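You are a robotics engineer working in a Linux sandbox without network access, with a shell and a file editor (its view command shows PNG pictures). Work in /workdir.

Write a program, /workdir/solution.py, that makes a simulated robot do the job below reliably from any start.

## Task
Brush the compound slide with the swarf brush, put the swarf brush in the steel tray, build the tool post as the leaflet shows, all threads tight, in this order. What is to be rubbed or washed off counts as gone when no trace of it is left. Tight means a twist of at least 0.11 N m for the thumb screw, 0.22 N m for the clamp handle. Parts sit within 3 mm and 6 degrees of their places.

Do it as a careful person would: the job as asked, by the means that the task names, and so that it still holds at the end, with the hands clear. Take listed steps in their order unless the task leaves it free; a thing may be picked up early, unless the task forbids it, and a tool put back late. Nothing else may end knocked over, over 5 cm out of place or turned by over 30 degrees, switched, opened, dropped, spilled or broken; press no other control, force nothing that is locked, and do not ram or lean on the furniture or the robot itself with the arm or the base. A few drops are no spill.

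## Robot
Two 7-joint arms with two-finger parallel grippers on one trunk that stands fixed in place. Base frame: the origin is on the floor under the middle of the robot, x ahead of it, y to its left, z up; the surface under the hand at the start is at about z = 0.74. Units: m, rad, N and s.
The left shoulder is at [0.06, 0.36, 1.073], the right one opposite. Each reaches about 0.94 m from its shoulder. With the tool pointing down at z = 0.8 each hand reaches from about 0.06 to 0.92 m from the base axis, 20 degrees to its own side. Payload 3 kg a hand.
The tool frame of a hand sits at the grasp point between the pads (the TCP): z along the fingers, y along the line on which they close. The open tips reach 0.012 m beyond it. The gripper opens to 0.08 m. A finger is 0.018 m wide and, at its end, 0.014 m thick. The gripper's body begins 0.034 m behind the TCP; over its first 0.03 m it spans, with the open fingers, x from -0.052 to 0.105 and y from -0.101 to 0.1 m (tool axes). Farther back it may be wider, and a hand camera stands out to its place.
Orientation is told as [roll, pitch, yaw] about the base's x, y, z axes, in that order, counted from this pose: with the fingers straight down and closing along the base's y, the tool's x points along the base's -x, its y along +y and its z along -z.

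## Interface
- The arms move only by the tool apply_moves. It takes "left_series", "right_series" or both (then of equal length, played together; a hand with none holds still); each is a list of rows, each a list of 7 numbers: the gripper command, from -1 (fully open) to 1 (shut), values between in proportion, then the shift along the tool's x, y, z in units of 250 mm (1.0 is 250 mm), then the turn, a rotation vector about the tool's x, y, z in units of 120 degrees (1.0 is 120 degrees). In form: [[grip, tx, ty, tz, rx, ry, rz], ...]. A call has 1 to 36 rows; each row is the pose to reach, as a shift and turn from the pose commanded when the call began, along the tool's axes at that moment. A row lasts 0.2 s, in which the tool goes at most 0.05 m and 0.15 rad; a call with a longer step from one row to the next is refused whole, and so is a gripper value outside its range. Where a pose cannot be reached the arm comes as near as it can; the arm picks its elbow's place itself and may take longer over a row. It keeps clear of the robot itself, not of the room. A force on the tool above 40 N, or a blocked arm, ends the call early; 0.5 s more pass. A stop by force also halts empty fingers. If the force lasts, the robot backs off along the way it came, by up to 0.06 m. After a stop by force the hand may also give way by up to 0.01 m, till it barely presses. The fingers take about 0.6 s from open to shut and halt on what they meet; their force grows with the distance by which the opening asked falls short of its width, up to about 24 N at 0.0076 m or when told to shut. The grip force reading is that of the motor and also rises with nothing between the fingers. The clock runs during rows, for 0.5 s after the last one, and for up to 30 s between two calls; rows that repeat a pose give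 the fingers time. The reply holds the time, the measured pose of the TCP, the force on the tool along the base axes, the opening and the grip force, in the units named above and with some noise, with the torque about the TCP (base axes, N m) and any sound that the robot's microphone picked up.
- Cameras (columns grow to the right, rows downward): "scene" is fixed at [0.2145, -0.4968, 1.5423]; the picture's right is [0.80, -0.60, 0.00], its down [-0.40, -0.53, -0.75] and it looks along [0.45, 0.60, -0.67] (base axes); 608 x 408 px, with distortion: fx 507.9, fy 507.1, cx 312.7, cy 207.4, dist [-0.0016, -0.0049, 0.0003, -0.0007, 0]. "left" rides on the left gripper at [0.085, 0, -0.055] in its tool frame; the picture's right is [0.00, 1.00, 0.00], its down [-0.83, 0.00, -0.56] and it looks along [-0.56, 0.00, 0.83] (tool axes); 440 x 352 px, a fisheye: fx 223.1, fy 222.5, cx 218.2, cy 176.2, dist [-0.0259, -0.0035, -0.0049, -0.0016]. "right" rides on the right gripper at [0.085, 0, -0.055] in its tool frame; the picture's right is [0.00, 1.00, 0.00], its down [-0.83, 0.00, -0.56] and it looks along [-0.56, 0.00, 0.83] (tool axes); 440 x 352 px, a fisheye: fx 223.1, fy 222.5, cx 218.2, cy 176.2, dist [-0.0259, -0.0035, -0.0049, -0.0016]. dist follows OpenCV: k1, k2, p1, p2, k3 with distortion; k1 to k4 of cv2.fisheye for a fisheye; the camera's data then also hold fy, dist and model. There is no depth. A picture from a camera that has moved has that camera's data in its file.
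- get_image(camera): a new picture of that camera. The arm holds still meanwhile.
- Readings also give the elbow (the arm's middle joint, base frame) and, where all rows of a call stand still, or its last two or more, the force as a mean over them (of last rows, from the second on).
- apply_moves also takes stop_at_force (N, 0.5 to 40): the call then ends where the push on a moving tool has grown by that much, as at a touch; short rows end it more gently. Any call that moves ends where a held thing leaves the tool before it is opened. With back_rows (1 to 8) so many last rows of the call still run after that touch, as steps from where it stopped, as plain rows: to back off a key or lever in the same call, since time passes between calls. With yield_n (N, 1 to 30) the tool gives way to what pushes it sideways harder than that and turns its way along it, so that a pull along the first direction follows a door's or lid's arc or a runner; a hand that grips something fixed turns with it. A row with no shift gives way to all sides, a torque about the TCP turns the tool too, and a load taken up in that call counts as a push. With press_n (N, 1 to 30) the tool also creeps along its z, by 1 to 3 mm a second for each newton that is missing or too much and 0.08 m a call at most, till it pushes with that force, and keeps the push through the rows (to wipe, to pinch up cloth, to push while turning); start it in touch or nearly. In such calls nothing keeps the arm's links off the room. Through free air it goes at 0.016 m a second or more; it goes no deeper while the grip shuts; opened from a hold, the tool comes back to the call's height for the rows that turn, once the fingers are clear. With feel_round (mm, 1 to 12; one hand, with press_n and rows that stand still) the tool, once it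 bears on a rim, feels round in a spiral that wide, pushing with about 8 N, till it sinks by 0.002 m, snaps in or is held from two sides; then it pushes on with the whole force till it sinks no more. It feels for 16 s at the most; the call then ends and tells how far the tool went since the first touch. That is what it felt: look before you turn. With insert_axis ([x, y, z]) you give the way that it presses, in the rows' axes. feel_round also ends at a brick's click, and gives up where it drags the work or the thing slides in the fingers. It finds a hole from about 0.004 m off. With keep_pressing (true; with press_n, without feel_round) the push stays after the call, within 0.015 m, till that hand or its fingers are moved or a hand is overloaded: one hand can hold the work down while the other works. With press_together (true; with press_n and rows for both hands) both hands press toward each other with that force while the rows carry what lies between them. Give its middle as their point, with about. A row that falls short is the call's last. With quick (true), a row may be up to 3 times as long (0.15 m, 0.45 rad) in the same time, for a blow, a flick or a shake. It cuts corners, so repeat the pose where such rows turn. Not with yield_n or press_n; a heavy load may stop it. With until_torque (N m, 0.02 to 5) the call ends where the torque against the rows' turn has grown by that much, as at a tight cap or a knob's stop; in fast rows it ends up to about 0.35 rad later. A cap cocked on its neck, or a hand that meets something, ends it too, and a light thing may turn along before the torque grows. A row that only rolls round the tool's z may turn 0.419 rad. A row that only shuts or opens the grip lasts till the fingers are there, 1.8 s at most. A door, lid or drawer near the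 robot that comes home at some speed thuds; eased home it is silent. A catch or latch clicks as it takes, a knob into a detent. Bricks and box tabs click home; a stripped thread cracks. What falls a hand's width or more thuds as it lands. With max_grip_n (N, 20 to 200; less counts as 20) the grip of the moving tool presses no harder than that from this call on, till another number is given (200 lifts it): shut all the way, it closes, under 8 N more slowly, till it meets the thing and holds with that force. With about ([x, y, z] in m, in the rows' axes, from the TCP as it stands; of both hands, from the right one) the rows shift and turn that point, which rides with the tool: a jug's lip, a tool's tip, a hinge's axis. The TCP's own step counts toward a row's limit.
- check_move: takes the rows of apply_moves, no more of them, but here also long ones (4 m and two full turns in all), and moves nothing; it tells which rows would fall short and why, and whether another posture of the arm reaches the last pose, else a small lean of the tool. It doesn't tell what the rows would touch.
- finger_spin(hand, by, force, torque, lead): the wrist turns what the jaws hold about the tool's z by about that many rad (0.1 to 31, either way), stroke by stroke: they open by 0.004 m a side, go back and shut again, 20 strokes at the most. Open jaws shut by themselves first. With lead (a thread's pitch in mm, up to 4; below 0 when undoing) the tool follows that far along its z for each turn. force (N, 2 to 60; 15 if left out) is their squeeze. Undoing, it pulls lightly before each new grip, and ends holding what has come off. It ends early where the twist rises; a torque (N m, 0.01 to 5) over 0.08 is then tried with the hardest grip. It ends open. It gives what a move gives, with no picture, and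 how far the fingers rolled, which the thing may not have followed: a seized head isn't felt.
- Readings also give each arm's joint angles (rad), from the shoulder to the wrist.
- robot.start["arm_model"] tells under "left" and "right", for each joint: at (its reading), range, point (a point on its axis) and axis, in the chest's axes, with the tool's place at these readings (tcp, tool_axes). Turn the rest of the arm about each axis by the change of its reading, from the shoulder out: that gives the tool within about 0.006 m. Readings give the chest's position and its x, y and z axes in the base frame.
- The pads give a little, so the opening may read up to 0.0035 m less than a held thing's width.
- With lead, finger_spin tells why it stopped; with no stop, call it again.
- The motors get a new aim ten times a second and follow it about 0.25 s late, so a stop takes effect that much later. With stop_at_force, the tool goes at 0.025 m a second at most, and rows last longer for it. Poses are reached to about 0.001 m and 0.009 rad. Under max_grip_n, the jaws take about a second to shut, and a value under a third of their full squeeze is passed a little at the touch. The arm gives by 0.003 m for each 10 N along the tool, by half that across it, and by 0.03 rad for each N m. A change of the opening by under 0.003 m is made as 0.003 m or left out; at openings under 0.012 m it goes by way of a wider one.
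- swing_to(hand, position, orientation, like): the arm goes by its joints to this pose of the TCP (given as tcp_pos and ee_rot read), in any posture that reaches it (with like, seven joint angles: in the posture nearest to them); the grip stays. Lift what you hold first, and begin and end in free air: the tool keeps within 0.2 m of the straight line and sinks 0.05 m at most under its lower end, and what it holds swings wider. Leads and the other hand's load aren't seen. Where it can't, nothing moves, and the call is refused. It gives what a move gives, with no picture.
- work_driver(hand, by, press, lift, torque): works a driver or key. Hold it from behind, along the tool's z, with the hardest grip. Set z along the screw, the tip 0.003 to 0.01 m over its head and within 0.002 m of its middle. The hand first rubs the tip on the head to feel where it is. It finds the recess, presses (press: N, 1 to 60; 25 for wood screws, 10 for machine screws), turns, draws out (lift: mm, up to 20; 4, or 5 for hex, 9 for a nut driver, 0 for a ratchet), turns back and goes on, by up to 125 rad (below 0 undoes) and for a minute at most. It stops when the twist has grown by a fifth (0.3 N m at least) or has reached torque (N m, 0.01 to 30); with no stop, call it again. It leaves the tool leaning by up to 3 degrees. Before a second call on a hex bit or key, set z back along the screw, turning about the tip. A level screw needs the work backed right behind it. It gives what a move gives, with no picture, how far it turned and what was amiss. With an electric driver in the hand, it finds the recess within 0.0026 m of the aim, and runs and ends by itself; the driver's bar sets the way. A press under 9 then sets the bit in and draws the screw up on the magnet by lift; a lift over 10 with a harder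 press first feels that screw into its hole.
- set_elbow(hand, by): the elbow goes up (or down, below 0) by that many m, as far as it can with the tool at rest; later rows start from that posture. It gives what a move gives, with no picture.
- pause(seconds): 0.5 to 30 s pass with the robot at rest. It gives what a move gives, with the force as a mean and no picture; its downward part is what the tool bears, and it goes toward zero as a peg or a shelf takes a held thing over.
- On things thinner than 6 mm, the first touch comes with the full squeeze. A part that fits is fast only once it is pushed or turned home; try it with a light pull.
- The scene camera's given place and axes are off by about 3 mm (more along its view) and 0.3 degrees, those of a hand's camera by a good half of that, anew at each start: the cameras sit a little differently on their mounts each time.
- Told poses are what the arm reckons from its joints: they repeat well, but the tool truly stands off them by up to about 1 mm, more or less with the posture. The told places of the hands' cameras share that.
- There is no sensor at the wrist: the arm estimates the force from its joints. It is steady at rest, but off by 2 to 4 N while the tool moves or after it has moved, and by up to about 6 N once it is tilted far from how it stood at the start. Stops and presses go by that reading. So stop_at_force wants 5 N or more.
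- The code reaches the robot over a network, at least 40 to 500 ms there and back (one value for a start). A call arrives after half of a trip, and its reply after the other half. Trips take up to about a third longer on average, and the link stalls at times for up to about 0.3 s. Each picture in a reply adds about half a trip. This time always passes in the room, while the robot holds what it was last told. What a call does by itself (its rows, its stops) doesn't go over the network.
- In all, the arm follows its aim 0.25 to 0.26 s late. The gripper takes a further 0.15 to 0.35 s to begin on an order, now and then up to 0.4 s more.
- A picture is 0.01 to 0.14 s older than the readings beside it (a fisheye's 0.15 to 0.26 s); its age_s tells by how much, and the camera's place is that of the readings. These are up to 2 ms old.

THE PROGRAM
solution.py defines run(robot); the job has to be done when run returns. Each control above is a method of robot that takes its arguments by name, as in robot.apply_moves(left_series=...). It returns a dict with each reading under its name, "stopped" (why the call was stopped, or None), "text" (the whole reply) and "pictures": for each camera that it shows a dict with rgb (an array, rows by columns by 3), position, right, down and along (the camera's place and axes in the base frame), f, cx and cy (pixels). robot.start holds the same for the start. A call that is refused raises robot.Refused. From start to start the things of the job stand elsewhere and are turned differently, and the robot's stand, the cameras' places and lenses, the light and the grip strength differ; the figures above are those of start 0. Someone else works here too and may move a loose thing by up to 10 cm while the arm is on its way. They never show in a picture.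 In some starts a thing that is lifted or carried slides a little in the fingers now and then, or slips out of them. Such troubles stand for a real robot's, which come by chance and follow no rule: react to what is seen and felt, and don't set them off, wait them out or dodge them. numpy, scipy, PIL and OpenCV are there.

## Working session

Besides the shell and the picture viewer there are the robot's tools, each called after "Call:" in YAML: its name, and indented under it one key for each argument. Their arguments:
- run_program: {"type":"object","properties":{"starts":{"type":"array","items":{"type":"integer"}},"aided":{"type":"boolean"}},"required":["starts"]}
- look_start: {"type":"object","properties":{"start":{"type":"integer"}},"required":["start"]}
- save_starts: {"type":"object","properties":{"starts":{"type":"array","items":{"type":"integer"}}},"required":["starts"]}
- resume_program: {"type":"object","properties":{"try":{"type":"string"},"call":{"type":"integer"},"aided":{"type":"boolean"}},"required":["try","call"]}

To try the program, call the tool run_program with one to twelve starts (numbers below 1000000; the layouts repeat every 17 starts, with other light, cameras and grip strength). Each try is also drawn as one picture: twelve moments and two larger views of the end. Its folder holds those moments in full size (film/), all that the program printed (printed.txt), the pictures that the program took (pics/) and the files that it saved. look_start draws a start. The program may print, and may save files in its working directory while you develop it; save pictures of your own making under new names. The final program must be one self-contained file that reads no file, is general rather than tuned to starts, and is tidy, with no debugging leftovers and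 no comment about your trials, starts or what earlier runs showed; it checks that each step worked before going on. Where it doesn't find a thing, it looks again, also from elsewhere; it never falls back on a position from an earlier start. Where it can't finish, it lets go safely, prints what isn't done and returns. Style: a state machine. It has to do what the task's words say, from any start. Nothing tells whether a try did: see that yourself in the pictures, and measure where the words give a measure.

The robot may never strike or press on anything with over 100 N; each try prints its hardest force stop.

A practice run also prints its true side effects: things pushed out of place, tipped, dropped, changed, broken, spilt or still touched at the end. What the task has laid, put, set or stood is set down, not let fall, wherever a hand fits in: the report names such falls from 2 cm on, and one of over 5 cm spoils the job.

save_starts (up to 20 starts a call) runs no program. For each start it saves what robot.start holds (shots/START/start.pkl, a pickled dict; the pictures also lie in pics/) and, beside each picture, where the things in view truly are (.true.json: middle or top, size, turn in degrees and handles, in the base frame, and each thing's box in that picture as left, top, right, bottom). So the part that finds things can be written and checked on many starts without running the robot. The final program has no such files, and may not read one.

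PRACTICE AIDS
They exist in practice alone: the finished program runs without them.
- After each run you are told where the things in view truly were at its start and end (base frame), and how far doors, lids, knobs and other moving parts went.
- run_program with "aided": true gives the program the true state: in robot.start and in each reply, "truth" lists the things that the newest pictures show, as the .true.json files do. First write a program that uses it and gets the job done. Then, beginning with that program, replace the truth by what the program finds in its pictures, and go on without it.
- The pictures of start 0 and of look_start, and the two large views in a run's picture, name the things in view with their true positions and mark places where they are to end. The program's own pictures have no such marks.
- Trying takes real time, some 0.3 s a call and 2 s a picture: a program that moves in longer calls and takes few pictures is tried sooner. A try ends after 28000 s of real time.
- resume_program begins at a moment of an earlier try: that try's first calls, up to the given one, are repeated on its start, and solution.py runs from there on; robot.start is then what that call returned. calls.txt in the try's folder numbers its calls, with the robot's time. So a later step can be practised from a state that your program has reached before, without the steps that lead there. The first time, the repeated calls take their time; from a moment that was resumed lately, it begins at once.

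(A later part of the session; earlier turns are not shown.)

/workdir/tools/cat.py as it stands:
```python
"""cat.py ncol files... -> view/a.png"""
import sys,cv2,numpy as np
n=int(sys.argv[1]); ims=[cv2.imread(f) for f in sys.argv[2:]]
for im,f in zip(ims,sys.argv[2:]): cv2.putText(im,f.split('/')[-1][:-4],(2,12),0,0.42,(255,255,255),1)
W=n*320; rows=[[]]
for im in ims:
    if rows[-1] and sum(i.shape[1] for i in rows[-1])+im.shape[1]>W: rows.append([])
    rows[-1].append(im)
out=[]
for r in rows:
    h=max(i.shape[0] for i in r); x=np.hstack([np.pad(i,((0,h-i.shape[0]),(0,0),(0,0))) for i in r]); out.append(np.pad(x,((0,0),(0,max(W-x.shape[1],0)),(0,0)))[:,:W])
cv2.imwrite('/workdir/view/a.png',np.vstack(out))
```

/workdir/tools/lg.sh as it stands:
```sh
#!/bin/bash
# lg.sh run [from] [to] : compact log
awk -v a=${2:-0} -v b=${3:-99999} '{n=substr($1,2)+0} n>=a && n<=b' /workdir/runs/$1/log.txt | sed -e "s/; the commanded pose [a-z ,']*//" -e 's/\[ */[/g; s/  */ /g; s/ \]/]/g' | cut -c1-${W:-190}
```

```bash
cd /workdir; W=190 tools/lg.sh 027_start3 | grep -v '\] truth' | grep -v 'confirm' | grep -v 'stroke thumb' | awk 'NR>25' | head -190
```

```text
[68 197s] sank stopped in row 17 [0.65 -0.3 0.26] [-0.5 0.5 0.8] 17.0
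[72 203s] ==== FIT index pin real 238s
[72 203s] pick index pin right cost 3.91 at pick 0.07 flaw 2.24 arrival 1.6 tilt 12.0 grasp [2.49 0. 16.74] [-0.21 0. -0.98] 8.0 21.1
[80 221s] pick index pin right cost 3.91 at pick 0.07 flaw 2.24 arrival 1.6 tilt 12.0 grasp [2.49 0. 16.74] [-0.21 0. -0.98] 8.0 21.1
[84 231s] reached [0.52 -0.08 -0.19]
[85 232s] grip index pin 6.7 for 8.0 [1.1 -1.4 -0.2]
[86 234s] drop goal 1.94 [789.68 -33.91 778.94] tilt 12.05 run 0 lift 0
[88 240s] hold index pin kept 0.21 slid 0.3 [0.24 0.33 -2.34] opening 6.7
[90 250s] sank stopped in row 29 [0.64 0.31 0.44] [1. -0.8 0.9] 6.7
[91 250s] hold index pin kept 0.07 slid 0.35 [0.4 0.45 -0.75] opening 6.7
[95 256s] seat index pin 0.57 0.26 [0.09 0.13 -0.5 -0.13 0.09 0.]
[95 256s] ==== FIT centre sleeve real 287s
[95 256s] pick centre sleeve right cost 1.16 at pick 0.07 flaw 0.71 arrival 0.37 tilt 12.0 grasp [-1.56 0. 22.34] [0.21 0. -0.98] 20.0 33.1
[102 271s] pick centre sleeve right cost 1.16 at pick 0.07 flaw 0.71 arrival 0.37 tilt 12.0 grasp [1.56 0. 22.34] [-0.21 0. -0.98] 20.0 33.1
[106 282s] reached [-0.27 -0.11 -0.14]
[107 283s] grip centre sleeve 19.2 for 20.0 [-0.3 -1.4 0.4]
[108 285s] drop goal 0.57 [770.08 -15.27 801.45] tilt 12.06 run 0 lift 0
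[110 290s] hold centre sleeve kept 0.62 slid 0.65 [0.43 0.13 0.11] opening 19.2
[113 305s] sank stopped in row 17 [0.41 0.32 -0.03] [-0.9 0.3 0.6] 19.2
[114 305s] hold centre sleeve kept 0.47 slid 0.53 [0.73 0.28 0.09] opening 19.2
[118 311s] seat centre sleeve 0.69 0.53 [0.03 0.16 -0.66 -0.16 -0.15 -0.]
[118 311s] ==== FIT tool turret real 357s
[118 311s] pick tool turret left cost 0.29 at pick 0.07 flaw 0.07 arrival 0.07 tilt 12.0 grasp [2.49 0. 22.24] [-0.21 0. -0.98] 58.0 71.1
[126 330s] pick tool turret left cost 0.21 at pick 0.07 flaw 0.07 arrival 0.07 tilt 12.0 grasp [2.49 0. 22.24] [-0.21 0. -0.98] 58.0 71.1
[130 339s] reached [-0.4 0.21 0.08]
[131 341s] grip tool turret 57.6 for 58.0 [-0.1 0.6 0.2]
[132 343s] drop goal 0.23 [769.97 -15.76 801.95] tilt 11.99 run 0 lift 0
[134 348s] hold tool turret kept 0.62 slid 0.63 [0.18 -0.38 -0.39] opening 57.6
[137 366s] sank stopped in row 32 [0.21 -0.26 0.62] [-0.4 0.8 -4.9] 57.6
[138 366s] hold tool turret kept 0.58 slid 0.55 [-0.31 0.17 -0.77] opening 57.6
[142 373s] seat tool turret 0.81 0.17 [0.02 -0.45 0.11 0.26 0.26 -0.58]
[142 373s] ==== FIT red tool real 425s
[142 373s] pick red tool right cost 0.6 at pick 0.01 flaw 0.23 arrival 0.31 tilt 4.91 grasp [44.05 0. 11.95] [-0.09 0. -1.] 12.0 25.1
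[151 394s] pick red tool right cost 0.55 at pick 0.01 flaw 0.23 arrival 0.31 tilt 4.93 grasp [44.05 0. 11.95] [-0.09 0. -1.] 12.0 25.1
[155 403s] reached [-0.45 -0.41 0.34]
[156 405s] grip red tool 11.5 for 12.0 [-0.4 -0.4 1.3]
[157 407s] drop goal 0.34 [770.8 -37.73 797.93] tilt 4.99 run 0 lift 0
[159 410s] hold red tool kept 0.4 slid 0.43 [-0.44 -0.16 -0.1] opening 11.5
[162 419s] slid in None [0.2 0.41 0.5] [0.7 -2.9 -2.2]
[163 422s] sank stopped in row 11 [0.6 0.61 -0.4] [-0.3 -2.4 0.9] 11.5
[167 428s] seat red tool 0.67 0.33 [-0.14 0.13 0.03 0. 0.06 0.56]
[167 428s] ==== FIT blue tool real 476s
[167 428s] pick blue tool left cost 0.59 at pick 0.07 flaw 0.08 arrival 0.37 tilt 12.07 grasp [-45.56 0. 7.34] [0.21 0. -0.98] 12.0 25.1
[175 446s] pick blue tool left cost 0.53 at pick 0.07 flaw 0.08 arrival 0.37 tilt 12.14 grasp [-45.56 0. 7.34] [0.21 0. -0.98] 12.0 25.1
[179 456s] reached [-0.26 0.31 0.43]
[180 457s] grip blue tool 11.5 for 12.0 [-0.2 0.2 1.9]
[181 459s] drop goal 0.4 [771.24 7.09 797.97] tilt 12.0 run 0 lift 0
[183 463s] hold blue tool kept 0.34 slid 0.35 [-0.51 -0.09 -0.15] opening 11.5
[186 471s] slid in None [0.27 0.15 -0.27] [1. 1.3 -0.7]
[187 474s] sank stopped in row 9 ( [0.37 0.15 -0.07] [-0.3 0.8 1.1] 11.5
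[191 480s] seat blue tool 0.89 0.72 [0.3 -0.01 0.02 0.01 0.08 0.16]
[191 480s] ==== FIT thumb screw real 531s
[191 480s] pick thumb screw right cost 2.5 at pick 0.46 flaw 0.17 arrival 1.78 tilt 21.14 grasp [6.5 0. 3.75] [-0.87 0. -0.5] 18.0 31.1
[199 498s] pick thumb screw left cost 2.27 at pick 0.7 flaw 0.15 arrival 1.33 tilt 28.82 grasp [-5.91 0. 4.62] [0.79 0. -0.62] 18.0 31.1
[204 516s] reached [0.07 -0.09 -0.62]
[205 518s] grip thumb screw 16.6 for 18.0 [-0.3 0. -0.5]
[206 520s] drop goal 1.43 [749.52 7.92 844.67] tilt 51.94 run 0 lift 0
[208 526s] hold thumb screw kept 0.35 slid 0.39 [0.25 0.26 -3.12] opening 16.6
[210 535s] sank stopped in row 25 [-0.24 -0.22 1.91] [-0.3 0.6 3.6] 16.6
[211 535s] hold thumb screw kept 0.08 slid 0.25 [1.1 1.44 -2.2] SLID opening 16.6
[215 542s] seat thumb screw 0.59 0.02 [-0.12 -0.03 1.04 0.04 0.04 0.]
[215 542s] ==== SCREW_DOWN thumb screw real 586s
[215 542s] plan stroke left 2.01 tilt 0.05 run 90 opening 27.2 [-0. 0. 3.] 180.0
[219 553s] reached [-0.02 -0.38 0.06]
[220 555s] grip thumb screw 17.0 for 18.0 [0. -0.2 1.2]
[224 562s] grip thumb screw 17.0 for 18.0 [-1.6 0.7 0.2]
[228 570s] grip thumb screw 17.0 for 18.0 [-0.8 0.9 1.5]
[232 577s] grip thumb screw 17.0 for 18.0 [-0.8 0.7 0.2]
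[236 584s] grip thumb screw 17.0 for 18.0 [-0.6 0.3 -0.7]
[240 592s] grip thumb screw 17.0 for 18.0 [-1.3 0.4 1.3]
[244 600s] grip thumb screw 17.0 for 18.0 [0.2 0.2 1.1]
[248 607s] grip thumb screw 17.0 for 18.0 [-0.5 -0.1 1.3]
[252 615s] grip thumb screw 17.0 for 18.0 [-0.5 0.2 0.5]
[256 622s] grip thumb screw 17.0 for 18.0 [-1.2 0.7 1.1]
[260 629s] grip thumb screw 17.0 for 18.0 [0.1 0.8 1.3]
[264 637s] grip thumb screw 17.0 for 18.0 [1.1 -0.6 0.6]
[268 644s] grip thumb screw 17.0 for 18.0 [-1.1 2.3 0.6]
[272 652s] grip thumb screw 16.6 for 18.0 [-0.5 -0.3 1.2]
[276 660s] grip thumb screw 16.6 for 18.0 [-0.9 0.1 0.1]
[280 667s] grip thumb screw 16.6 for 18.0 [-0.3 0.6 1.1]
[284 675s] grip thumb screw 16.6 for 18.0 [0.4 0.4 -0.1]
[290 684s] seat thumb screw 0.69 0.42 [-0.17 -0. 0.58 0.01 0.01 -0.]
[290 684s] ==== FIT thumb screw real 840s
[290 684s] pick thumb screw right cost 9.77 at pick 6.74 flaw 2.29 arrival 0.68 tilt 43.38 grasp [-7.22 0. 9.58] [0.6 0. -0.8] 18.0 39.6
[298 707s] pick thumb screw right cost 9.17 at pick 5.81 flaw 2.34 arrival 1.0 tilt 35.45 grasp [-8.49 0. 8.49] [0.71 0. -0.71] 18.0 39.6
[302 717s] reached [0.2 0.1 -0.66]
[303 718s] grip thumb screw 18.6 for 18.0 [-5. -0.7 0.]
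[304 720s] SETBACK the thumb screw is not between the fingers as meant
[304 720s] ==== RECOVER thumb screw real 874s
[306 724s] ==== SURVEY thumb screw real 876s
[336 790s] found 15 missing []
[336 790s] ==== FIT thumb screw real 926s
[336 790s] pick thumb screw right cost 11.28 at pick 7.15 flaw 2.59 arrival 1.34 tilt 29.48 grasp [9.46 0. 7.39] [-0.79 0. -0.62] 18.0 39.6
[345 819s] pick thumb screw right cost 11.08 at pick 7.14 flaw 2.59 arrival 1.34 tilt 29.48 grasp [9.46 0. 7.39] [-0.79 0. -0.62] 18.0 39.6
[349 828s] reached [0.23 -0.07 0.2]
[350 830s] grip thumb screw 18.6 for 18.0 [-3.7 2.9 2.6]
[351 832s] SETBACK the thumb screw is not between the fingers as meant
[351 832s] ==== RECOVER thumb screw real 966s
[353 836s] ==== SURVEY thumb screw real 969s
[383 900s] found 15 missing []
[383 900s] ==== FIT thumb screw real 1018s
[383 900s] pick thumb screw right cost 12.26 at pick 2.08 flaw 2.29 arrival inf tilt 25.28 grasp [-10.14 0. -2.72] [0.97 0. 0.26] 18.0 31.1
[392 930s] pick thumb screw right cost 12.11 at pick 2.0 flaw 2.29 arrival inf tilt 25.29 grasp [-10.14 0. -2.72] [0.97 0. 0.26] 18.0 31.1
[396 940s] reached [-0.14 0.26 -0.3]
[397 942s] grip thumb screw 16.6 for 18.0 [-1. -0.1 1.1]
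[398 944s] drop stop 7.97 [737.21 93.65 764.69] tilt 24.73 run 0 lift 0
[400 949s] hold thumb screw kept 0.24 slid 0.29 [0. -0.44 0.44] opening 16.6
[402 956s] sank stopped in row 17 [0.36 -0.02 -0.13] [0.5 -2.5 0.8] 16.6
[404 960s] pick thumb screw left cost 7.98 at pick 0.05 flaw 0.56 arrival inf tilt 9.73 grasp [-10.5 0. -0.] [1. 0. 0.] 18.0 31.1
[412 982s] pick thumb screw left cost 7.95 at pick 0.05 flaw 0.56 arrival inf tilt 9.8 grasp [-10.5 0. -0.] [1. 0. 0.] 18.0 31.1
[416 991s] reached [-0.01 -0.31 0.52]
[417 993s] grip thumb screw 16.6 for 18.0 [-0.5 0.2 -1.7]
[418 995s] drop stop 7.34 [737.21 93.65 764.69] tilt 9.73 run 0 lift 0
[420 997s] hold thumb screw kept 0.29 slid 0.38 [-0.57 -0.3 -1.9] opening 16.6
[422 1004s] sank stopped in row 18 [-0.05 0.04 -0.35] [-1. 0.3 1.3] 16.6
[424 1008s] pick thumb screw left cost 8.32 at pick 0.05 flaw 0.77 arrival inf tilt 9.73 grasp [-10.5 0. -0.] [1. 0. 0.] 18.0 31.1
[431 1022s] pick thumb screw left cost 8.32 at pick 0.05 flaw 0.77 arrival inf tilt 9.8 grasp [-10.5 0. -0.] [1. 0. 0.] 18.0 31.1
[435 1031s] reached [0.11 0.03 0.19]
[436 1033s] grip thumb screw 16.6 for 18.0 [-0.6 0.3 0.9]
[437 1035s] drop stop 7.51 [737.21 93.65 764.69] tilt 9.73 run 0 lift 0
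[439 1037s] hold thumb screw kept 0.32 slid 0.39 [-0.57 -0.21 -1.7] opening 16.6
[441 1044s] sank stopped in row 17 [0.07 -0.07 -0.25] [-0.6 -0.1 1.6] 16.6
[443 1047s] pick thumb screw left cost 8.24 at pick 0.05 flaw 0.47 arrival inf tilt 9.73 grasp [10.5 0. 0.] [-1. 0. -0.] 18.0 31.1
[451 1066s] pick thumb screw left cost 8.54 at pick 0.33 flaw 0.55 arrival inf tilt 24.8 grasp [8.69 0. -2.33] [-0.97 0. 0.26] 18.0 31.1
[455 1076s] reached [0.18 -0.12 -0.19]
[456 1077s] grip thumb screw 16.6 for 18.0 [0.7 0.7 0.9]
[457 1079s] drop stop 7.74 [737.21 93.65 764.69] tilt 24.73 run 0 lift 0
[459 1082s] hold thumb screw kept 0.53 slid 0.54 [-0.14 0.26 -0.39] opening 16.6
[461 1089s] sank stopped in row 18 [0.15 -0.12 -0.] [0.3 1. 1.4] 16.6
[463 1093s] SETBACK no hold is found to bring the thumb screw to its place
[463 1093s] ==== RECOVER thumb screw real 1210s
[465 1096s] ==== SURVEY thumb screw real 1213s
[496 1164s] found 15 missing []
[496 1164s] ==== FIT thumb screw real 1266s
[496 1164s] pick thumb screw left cost 8.2 at pick 0.37 flaw 0.32 arrival inf tilt 24.8 grasp [8.69 0. -2.33] [-0.97 0. 0.26] 18.0 31.1
[506 1196s] pick thumb screw left cost 8.01 at pick 0.36 flaw 0.32 arrival inf tilt 24.8 grasp [8.69 0. -2.33] [-0.97 0. 0.26] 18.0 31.1
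[510 1205s] reached [0.16 -0.01 -0.48]
[511 1207s] grip thumb screw 16.6 for 18.0 [-0.9 0.4 1.7]
[512 1209s] drop stop 7.45 [737.21 93.65 764.69] tilt 24.73 run 0 lift 0
[514 1211s] hold thumb screw kept 0.54 slid 0.55 [-0.18 0.47 -0.82] opening 16.6
[516 1218s] sank stopped in row 18 [-0.08 -0.06 -0.36] [-0.8 1. 0.7] 16.6
[518 1222s] pick thumb screw right cost 8.49 at pick 0.37 flaw 0.3 arrival inf tilt 24.73 grasp [-8.69 0. -2.33] [0.97 0. 0.26] 18.0 31.1
[527 1246s] pick thumb screw right cost 8.39 at pick 0.43 flaw 0.3 arrival inf tilt 24.8 grasp [-8.69 0. -2.33] [0.97 0. 0.26] 18.0 31.1
[531 1256s] reached [-0.13 -0.2 -0.3]
[532 1257s] grip thumb screw 16.6 for 18.0 [0. -0.4 -0.3]
[533 1259s] drop stop 7.76 [737.21 93.65 764.69] tilt 24.73 run 0 lift 0
[535 1262s] hold thumb screw kept 0.21 slid 0.41 [0.17 -0.9 1.46] opening 16.6
[536 1264s] !! stopped in row 6 (right hand): the held thing left the tool6 (right hand): the held thing left the tool; the commanded pose is now the measured one
[536 1264s] SETBACK the right arm was held up: stopped in row 6 (right hand): the held thing left the tool
[536 1264s] ==== RECOVER thumb screw real 1363s
[538 1268s] ==== SURVEY thumb screw real 1366s
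[568 1332s] found 15 missing []
[568 1332s] ==== FIT thumb screw real 1420s
[568 1332s] pick thumb screw left cost 9.12 at pick 0.44 flaw 0.88 arrival inf tilt 24.81 grasp [-8.69 0. -2.33] [0.97 0. 0.26] 18.0 31.1
[575 1357s] pick thumb screw left cost 9.11 at pick 1.55 flaw 0.32 arrival inf tilt 9.83 grasp [-7.5 0. -0.] [1. 0. 0.] 18.0 31.1
[579 1367s] reached [0.14 -0.11 -0.04]
[580 1368s] grip thumb screw 16.6 for 18.0 [-1.2 -0.3 1.3]
[581 1371s] drop stop 7.28 [737.21 93.65 764.69] tilt 9.72 run 0 lift 0
[583 1374s] hold thumb screw kept 0.37 slid 0.47 [0.17 -0.85 1.56] opening 16.6
[585 1381s] sank stopped in row 18 [0.03 0.26 -0.3] [-0.7 0.6 0.8] 16.6
[587 1385s] pick thumb screw left cost 8.21 at pick 0.3 flaw 0.39 arrival inf tilt 24.72 grasp [-8.69 0. -2.33] [0.97 0. 0.26] 18.0 31.1
[594 1398s] pick thumb screw left cost 8.23 at pick 0.33 flaw 0.39 arrival inf tilt 24.8 grasp [-8.69 0. -2.33] [0.97 0. 0.26] 18.0 31.1
[598 1408s] reached [-0.79 -0.06 -0.33]
[599 1410s] grip thumb screw 16.6 for 18.0 [0.3 1.5 0.8]
[600 1412s] drop stop 7.67 [737.21 93.65 764.69] tilt 24.72 run 0 lift 0
[602 1414s] hold thumb screw kept 0.38 slid 0.45 [0.48 -0.83 1.23] opening 16.6
[604 1421s] sank stopped in row 18 [-0.09 -0.13 0.11] [-0.7 -0.2 1.5] 16.6
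[606 1424s] pick thumb screw left cost 7.89 at pick 0.41 flaw 0.1 arrival inf tilt 9.72 grasp [-5.5 0. -0.] [1. 0. 0.] 18.0 31.1
[613 1438s] pick thumb screw left cost 7.93 at pick 0.44 flaw 0.1 arrival inf tilt 9.8 grasp [-5.5 0. -0.] [1. 0. 0.] 18.0 31.1
[617 1448s] reached [0.03 0.32 -0.47]
[618 1450s] grip thumb screw 16.6 for 18.0 [-0.4 0.2 0.]
[619 1452s] drop stop 7.51 [737.21 93.65 764.69] tilt 9.72 run 0 lift 0
[621 1454s] hold thumb screw kept 0.32 slid 0.39 [0.03 -0.64 1.73] opening 16.6
[623 1461s] sank stopped in row 17 [0.41 -0.41 -0.08] [-1.3 -0.6 2.1] 16.6
[625 1464s] pick thumb screw left cost 8.07 at pick 0.05 flaw 0.69 arrival inf tilt 9.72 grasp [-7.5 0. -0.] [1. 0. 0.] 18.0 31.1
[632 1478s] pick thumb screw left cost 8.07 at pick 0.05 flaw 0.69 arrival inf tilt 9.8 grasp [-7.5 0. -0.] [1. 0. 0.] 18.0 31.1
[636 1488s] reached [0.15 -0.28 0.24]
[637 1489s] grip thumb screw 16.6 for 18.0 [-1.5 0.2 1.4]
[638 1491s] drop stop 7.33 [737.21 93.65 764.69] tilt 9.72 run 0 lift 0
[640 1494s] hold thumb screw kept 0.35 slid 0.36 [-0.41 -0.16 -1.45] opening 16.6
[642 1500s] sank stopped in row 16 [-0.19 0.28 -0.24] [-0.1 -0.3 2.8] 16.6
[644 1504s] SETBACK no hold is found to bring the thumb screw to its place
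[644 1504s] ==== RECOVER thumb screw real 1594s
[646 1508s] ==== SURVEY thumb screw real 1596s
[676 1569s] found 15 missing []
[676 1569s] ==== FIT thumb screw real 1642s
[676 1569s] pick thumb screw left cost 7.8 at pick 0.05 flaw 0.59 arrival inf tilt 9.8 grasp [-7.5 0. -0.] [1. 0. 0.] 18.0 31.1
[685 1597s] pick thumb screw left cost 7.8 at pick 0.05 flaw 0.59 arrival inf tilt 9.8 grasp [-7.5 0. -0.] [1. 0. 0.] 18.0 31.1
[689 1606s] reached [-0.17 0.17 -0.31]
[690 1608s] grip thumb screw 16.6 for 18.0 [-0.5 -0.3 3.1]
```

```bash
cd /workdir; ls runs/027_start1/v030*brush* runs/027_start3/v029* runs/027_start3/v034*; cat tools/build.py; python3 tools/cat.py 1 runs/027_start1/v0302*brush* runs/027_start3/v0298* runs/027_start3/v0345*; grep -A1 'confirm swarf' runs/027_start1/log.txt | tail -4;  grep -A1 '^\[298' runs/027_start3/log.txt | head
```

```text
runs/027_start1/v0302_confirm_brush_92.png
runs/027_start3/v0290_confirm_turret_40.png
runs/027_start3/v0290_seat_screw_41.png
runs/027_start3/v0298_confirm_screw_42.png
runs/027_start3/v0345_confirm_screw_52.png
"""build.py [final | <run folder> <call>]"""
import sys,glob,re
src=''.join(open(f).read() for f in sorted(glob.glob('/workdir/src/[a-y]_*.py')))
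if sys.argv[1:2]==['final']:
    src=re.sub(r'(?m)^ *(trace|seen|offered|enter|swarfed)\(.*\n','',src)
else:
    res=f"'/workdir/runs/{sys.argv[1]}/state{int(sys.argv[2]):04d}.pkl'" if len(sys.argv)>2 else 'None'
    src+=open('/workdir/tools/hooks.py').read()+f'RESUME={res}\n'+(open(sys.argv[3]).read() if len(sys.argv)>3 else '')
compile(src,'solution.py','exec'); open('/workdir/solution.py','w').write(src); print(len(src.split('\n')),'lines')
[302 791s]      truth swarf brush err [-1.6  0.3 -0.5] tilt 5/7 yaw -16/-16.0 z 0.779 
--
[335 869s] confirm swarf brush 0.56 0.74 [ 0.56  0.57  0.31  0.01 -0.63 -0.62]
[335 869s]      truth swarf brush err [-0.9  1.2 -0.5] tilt 6/7 yaw -16/-16.0 z 0.779 
[298 707s] confirm thumb screw 0.71 0.7 [-0.37  0.08 -0.   -0.09  0.   -1.47]
[298 707s]      truth thumb screw err [-0.8  0.6  0. ] tilt 80/80 yaw 153/-49.0 z 0.762 
[298 707s] pick thumb screw right cost 9.17 at pick 5.81 flaw 2.34 arrival 1.0 tilt 35.45 grasp [-8.49  0.    8.49] [ 0.71  0.   -0.71] 18.0 39.6
[302 717s] reached  [ 0.2   0.1  -0.66]
```

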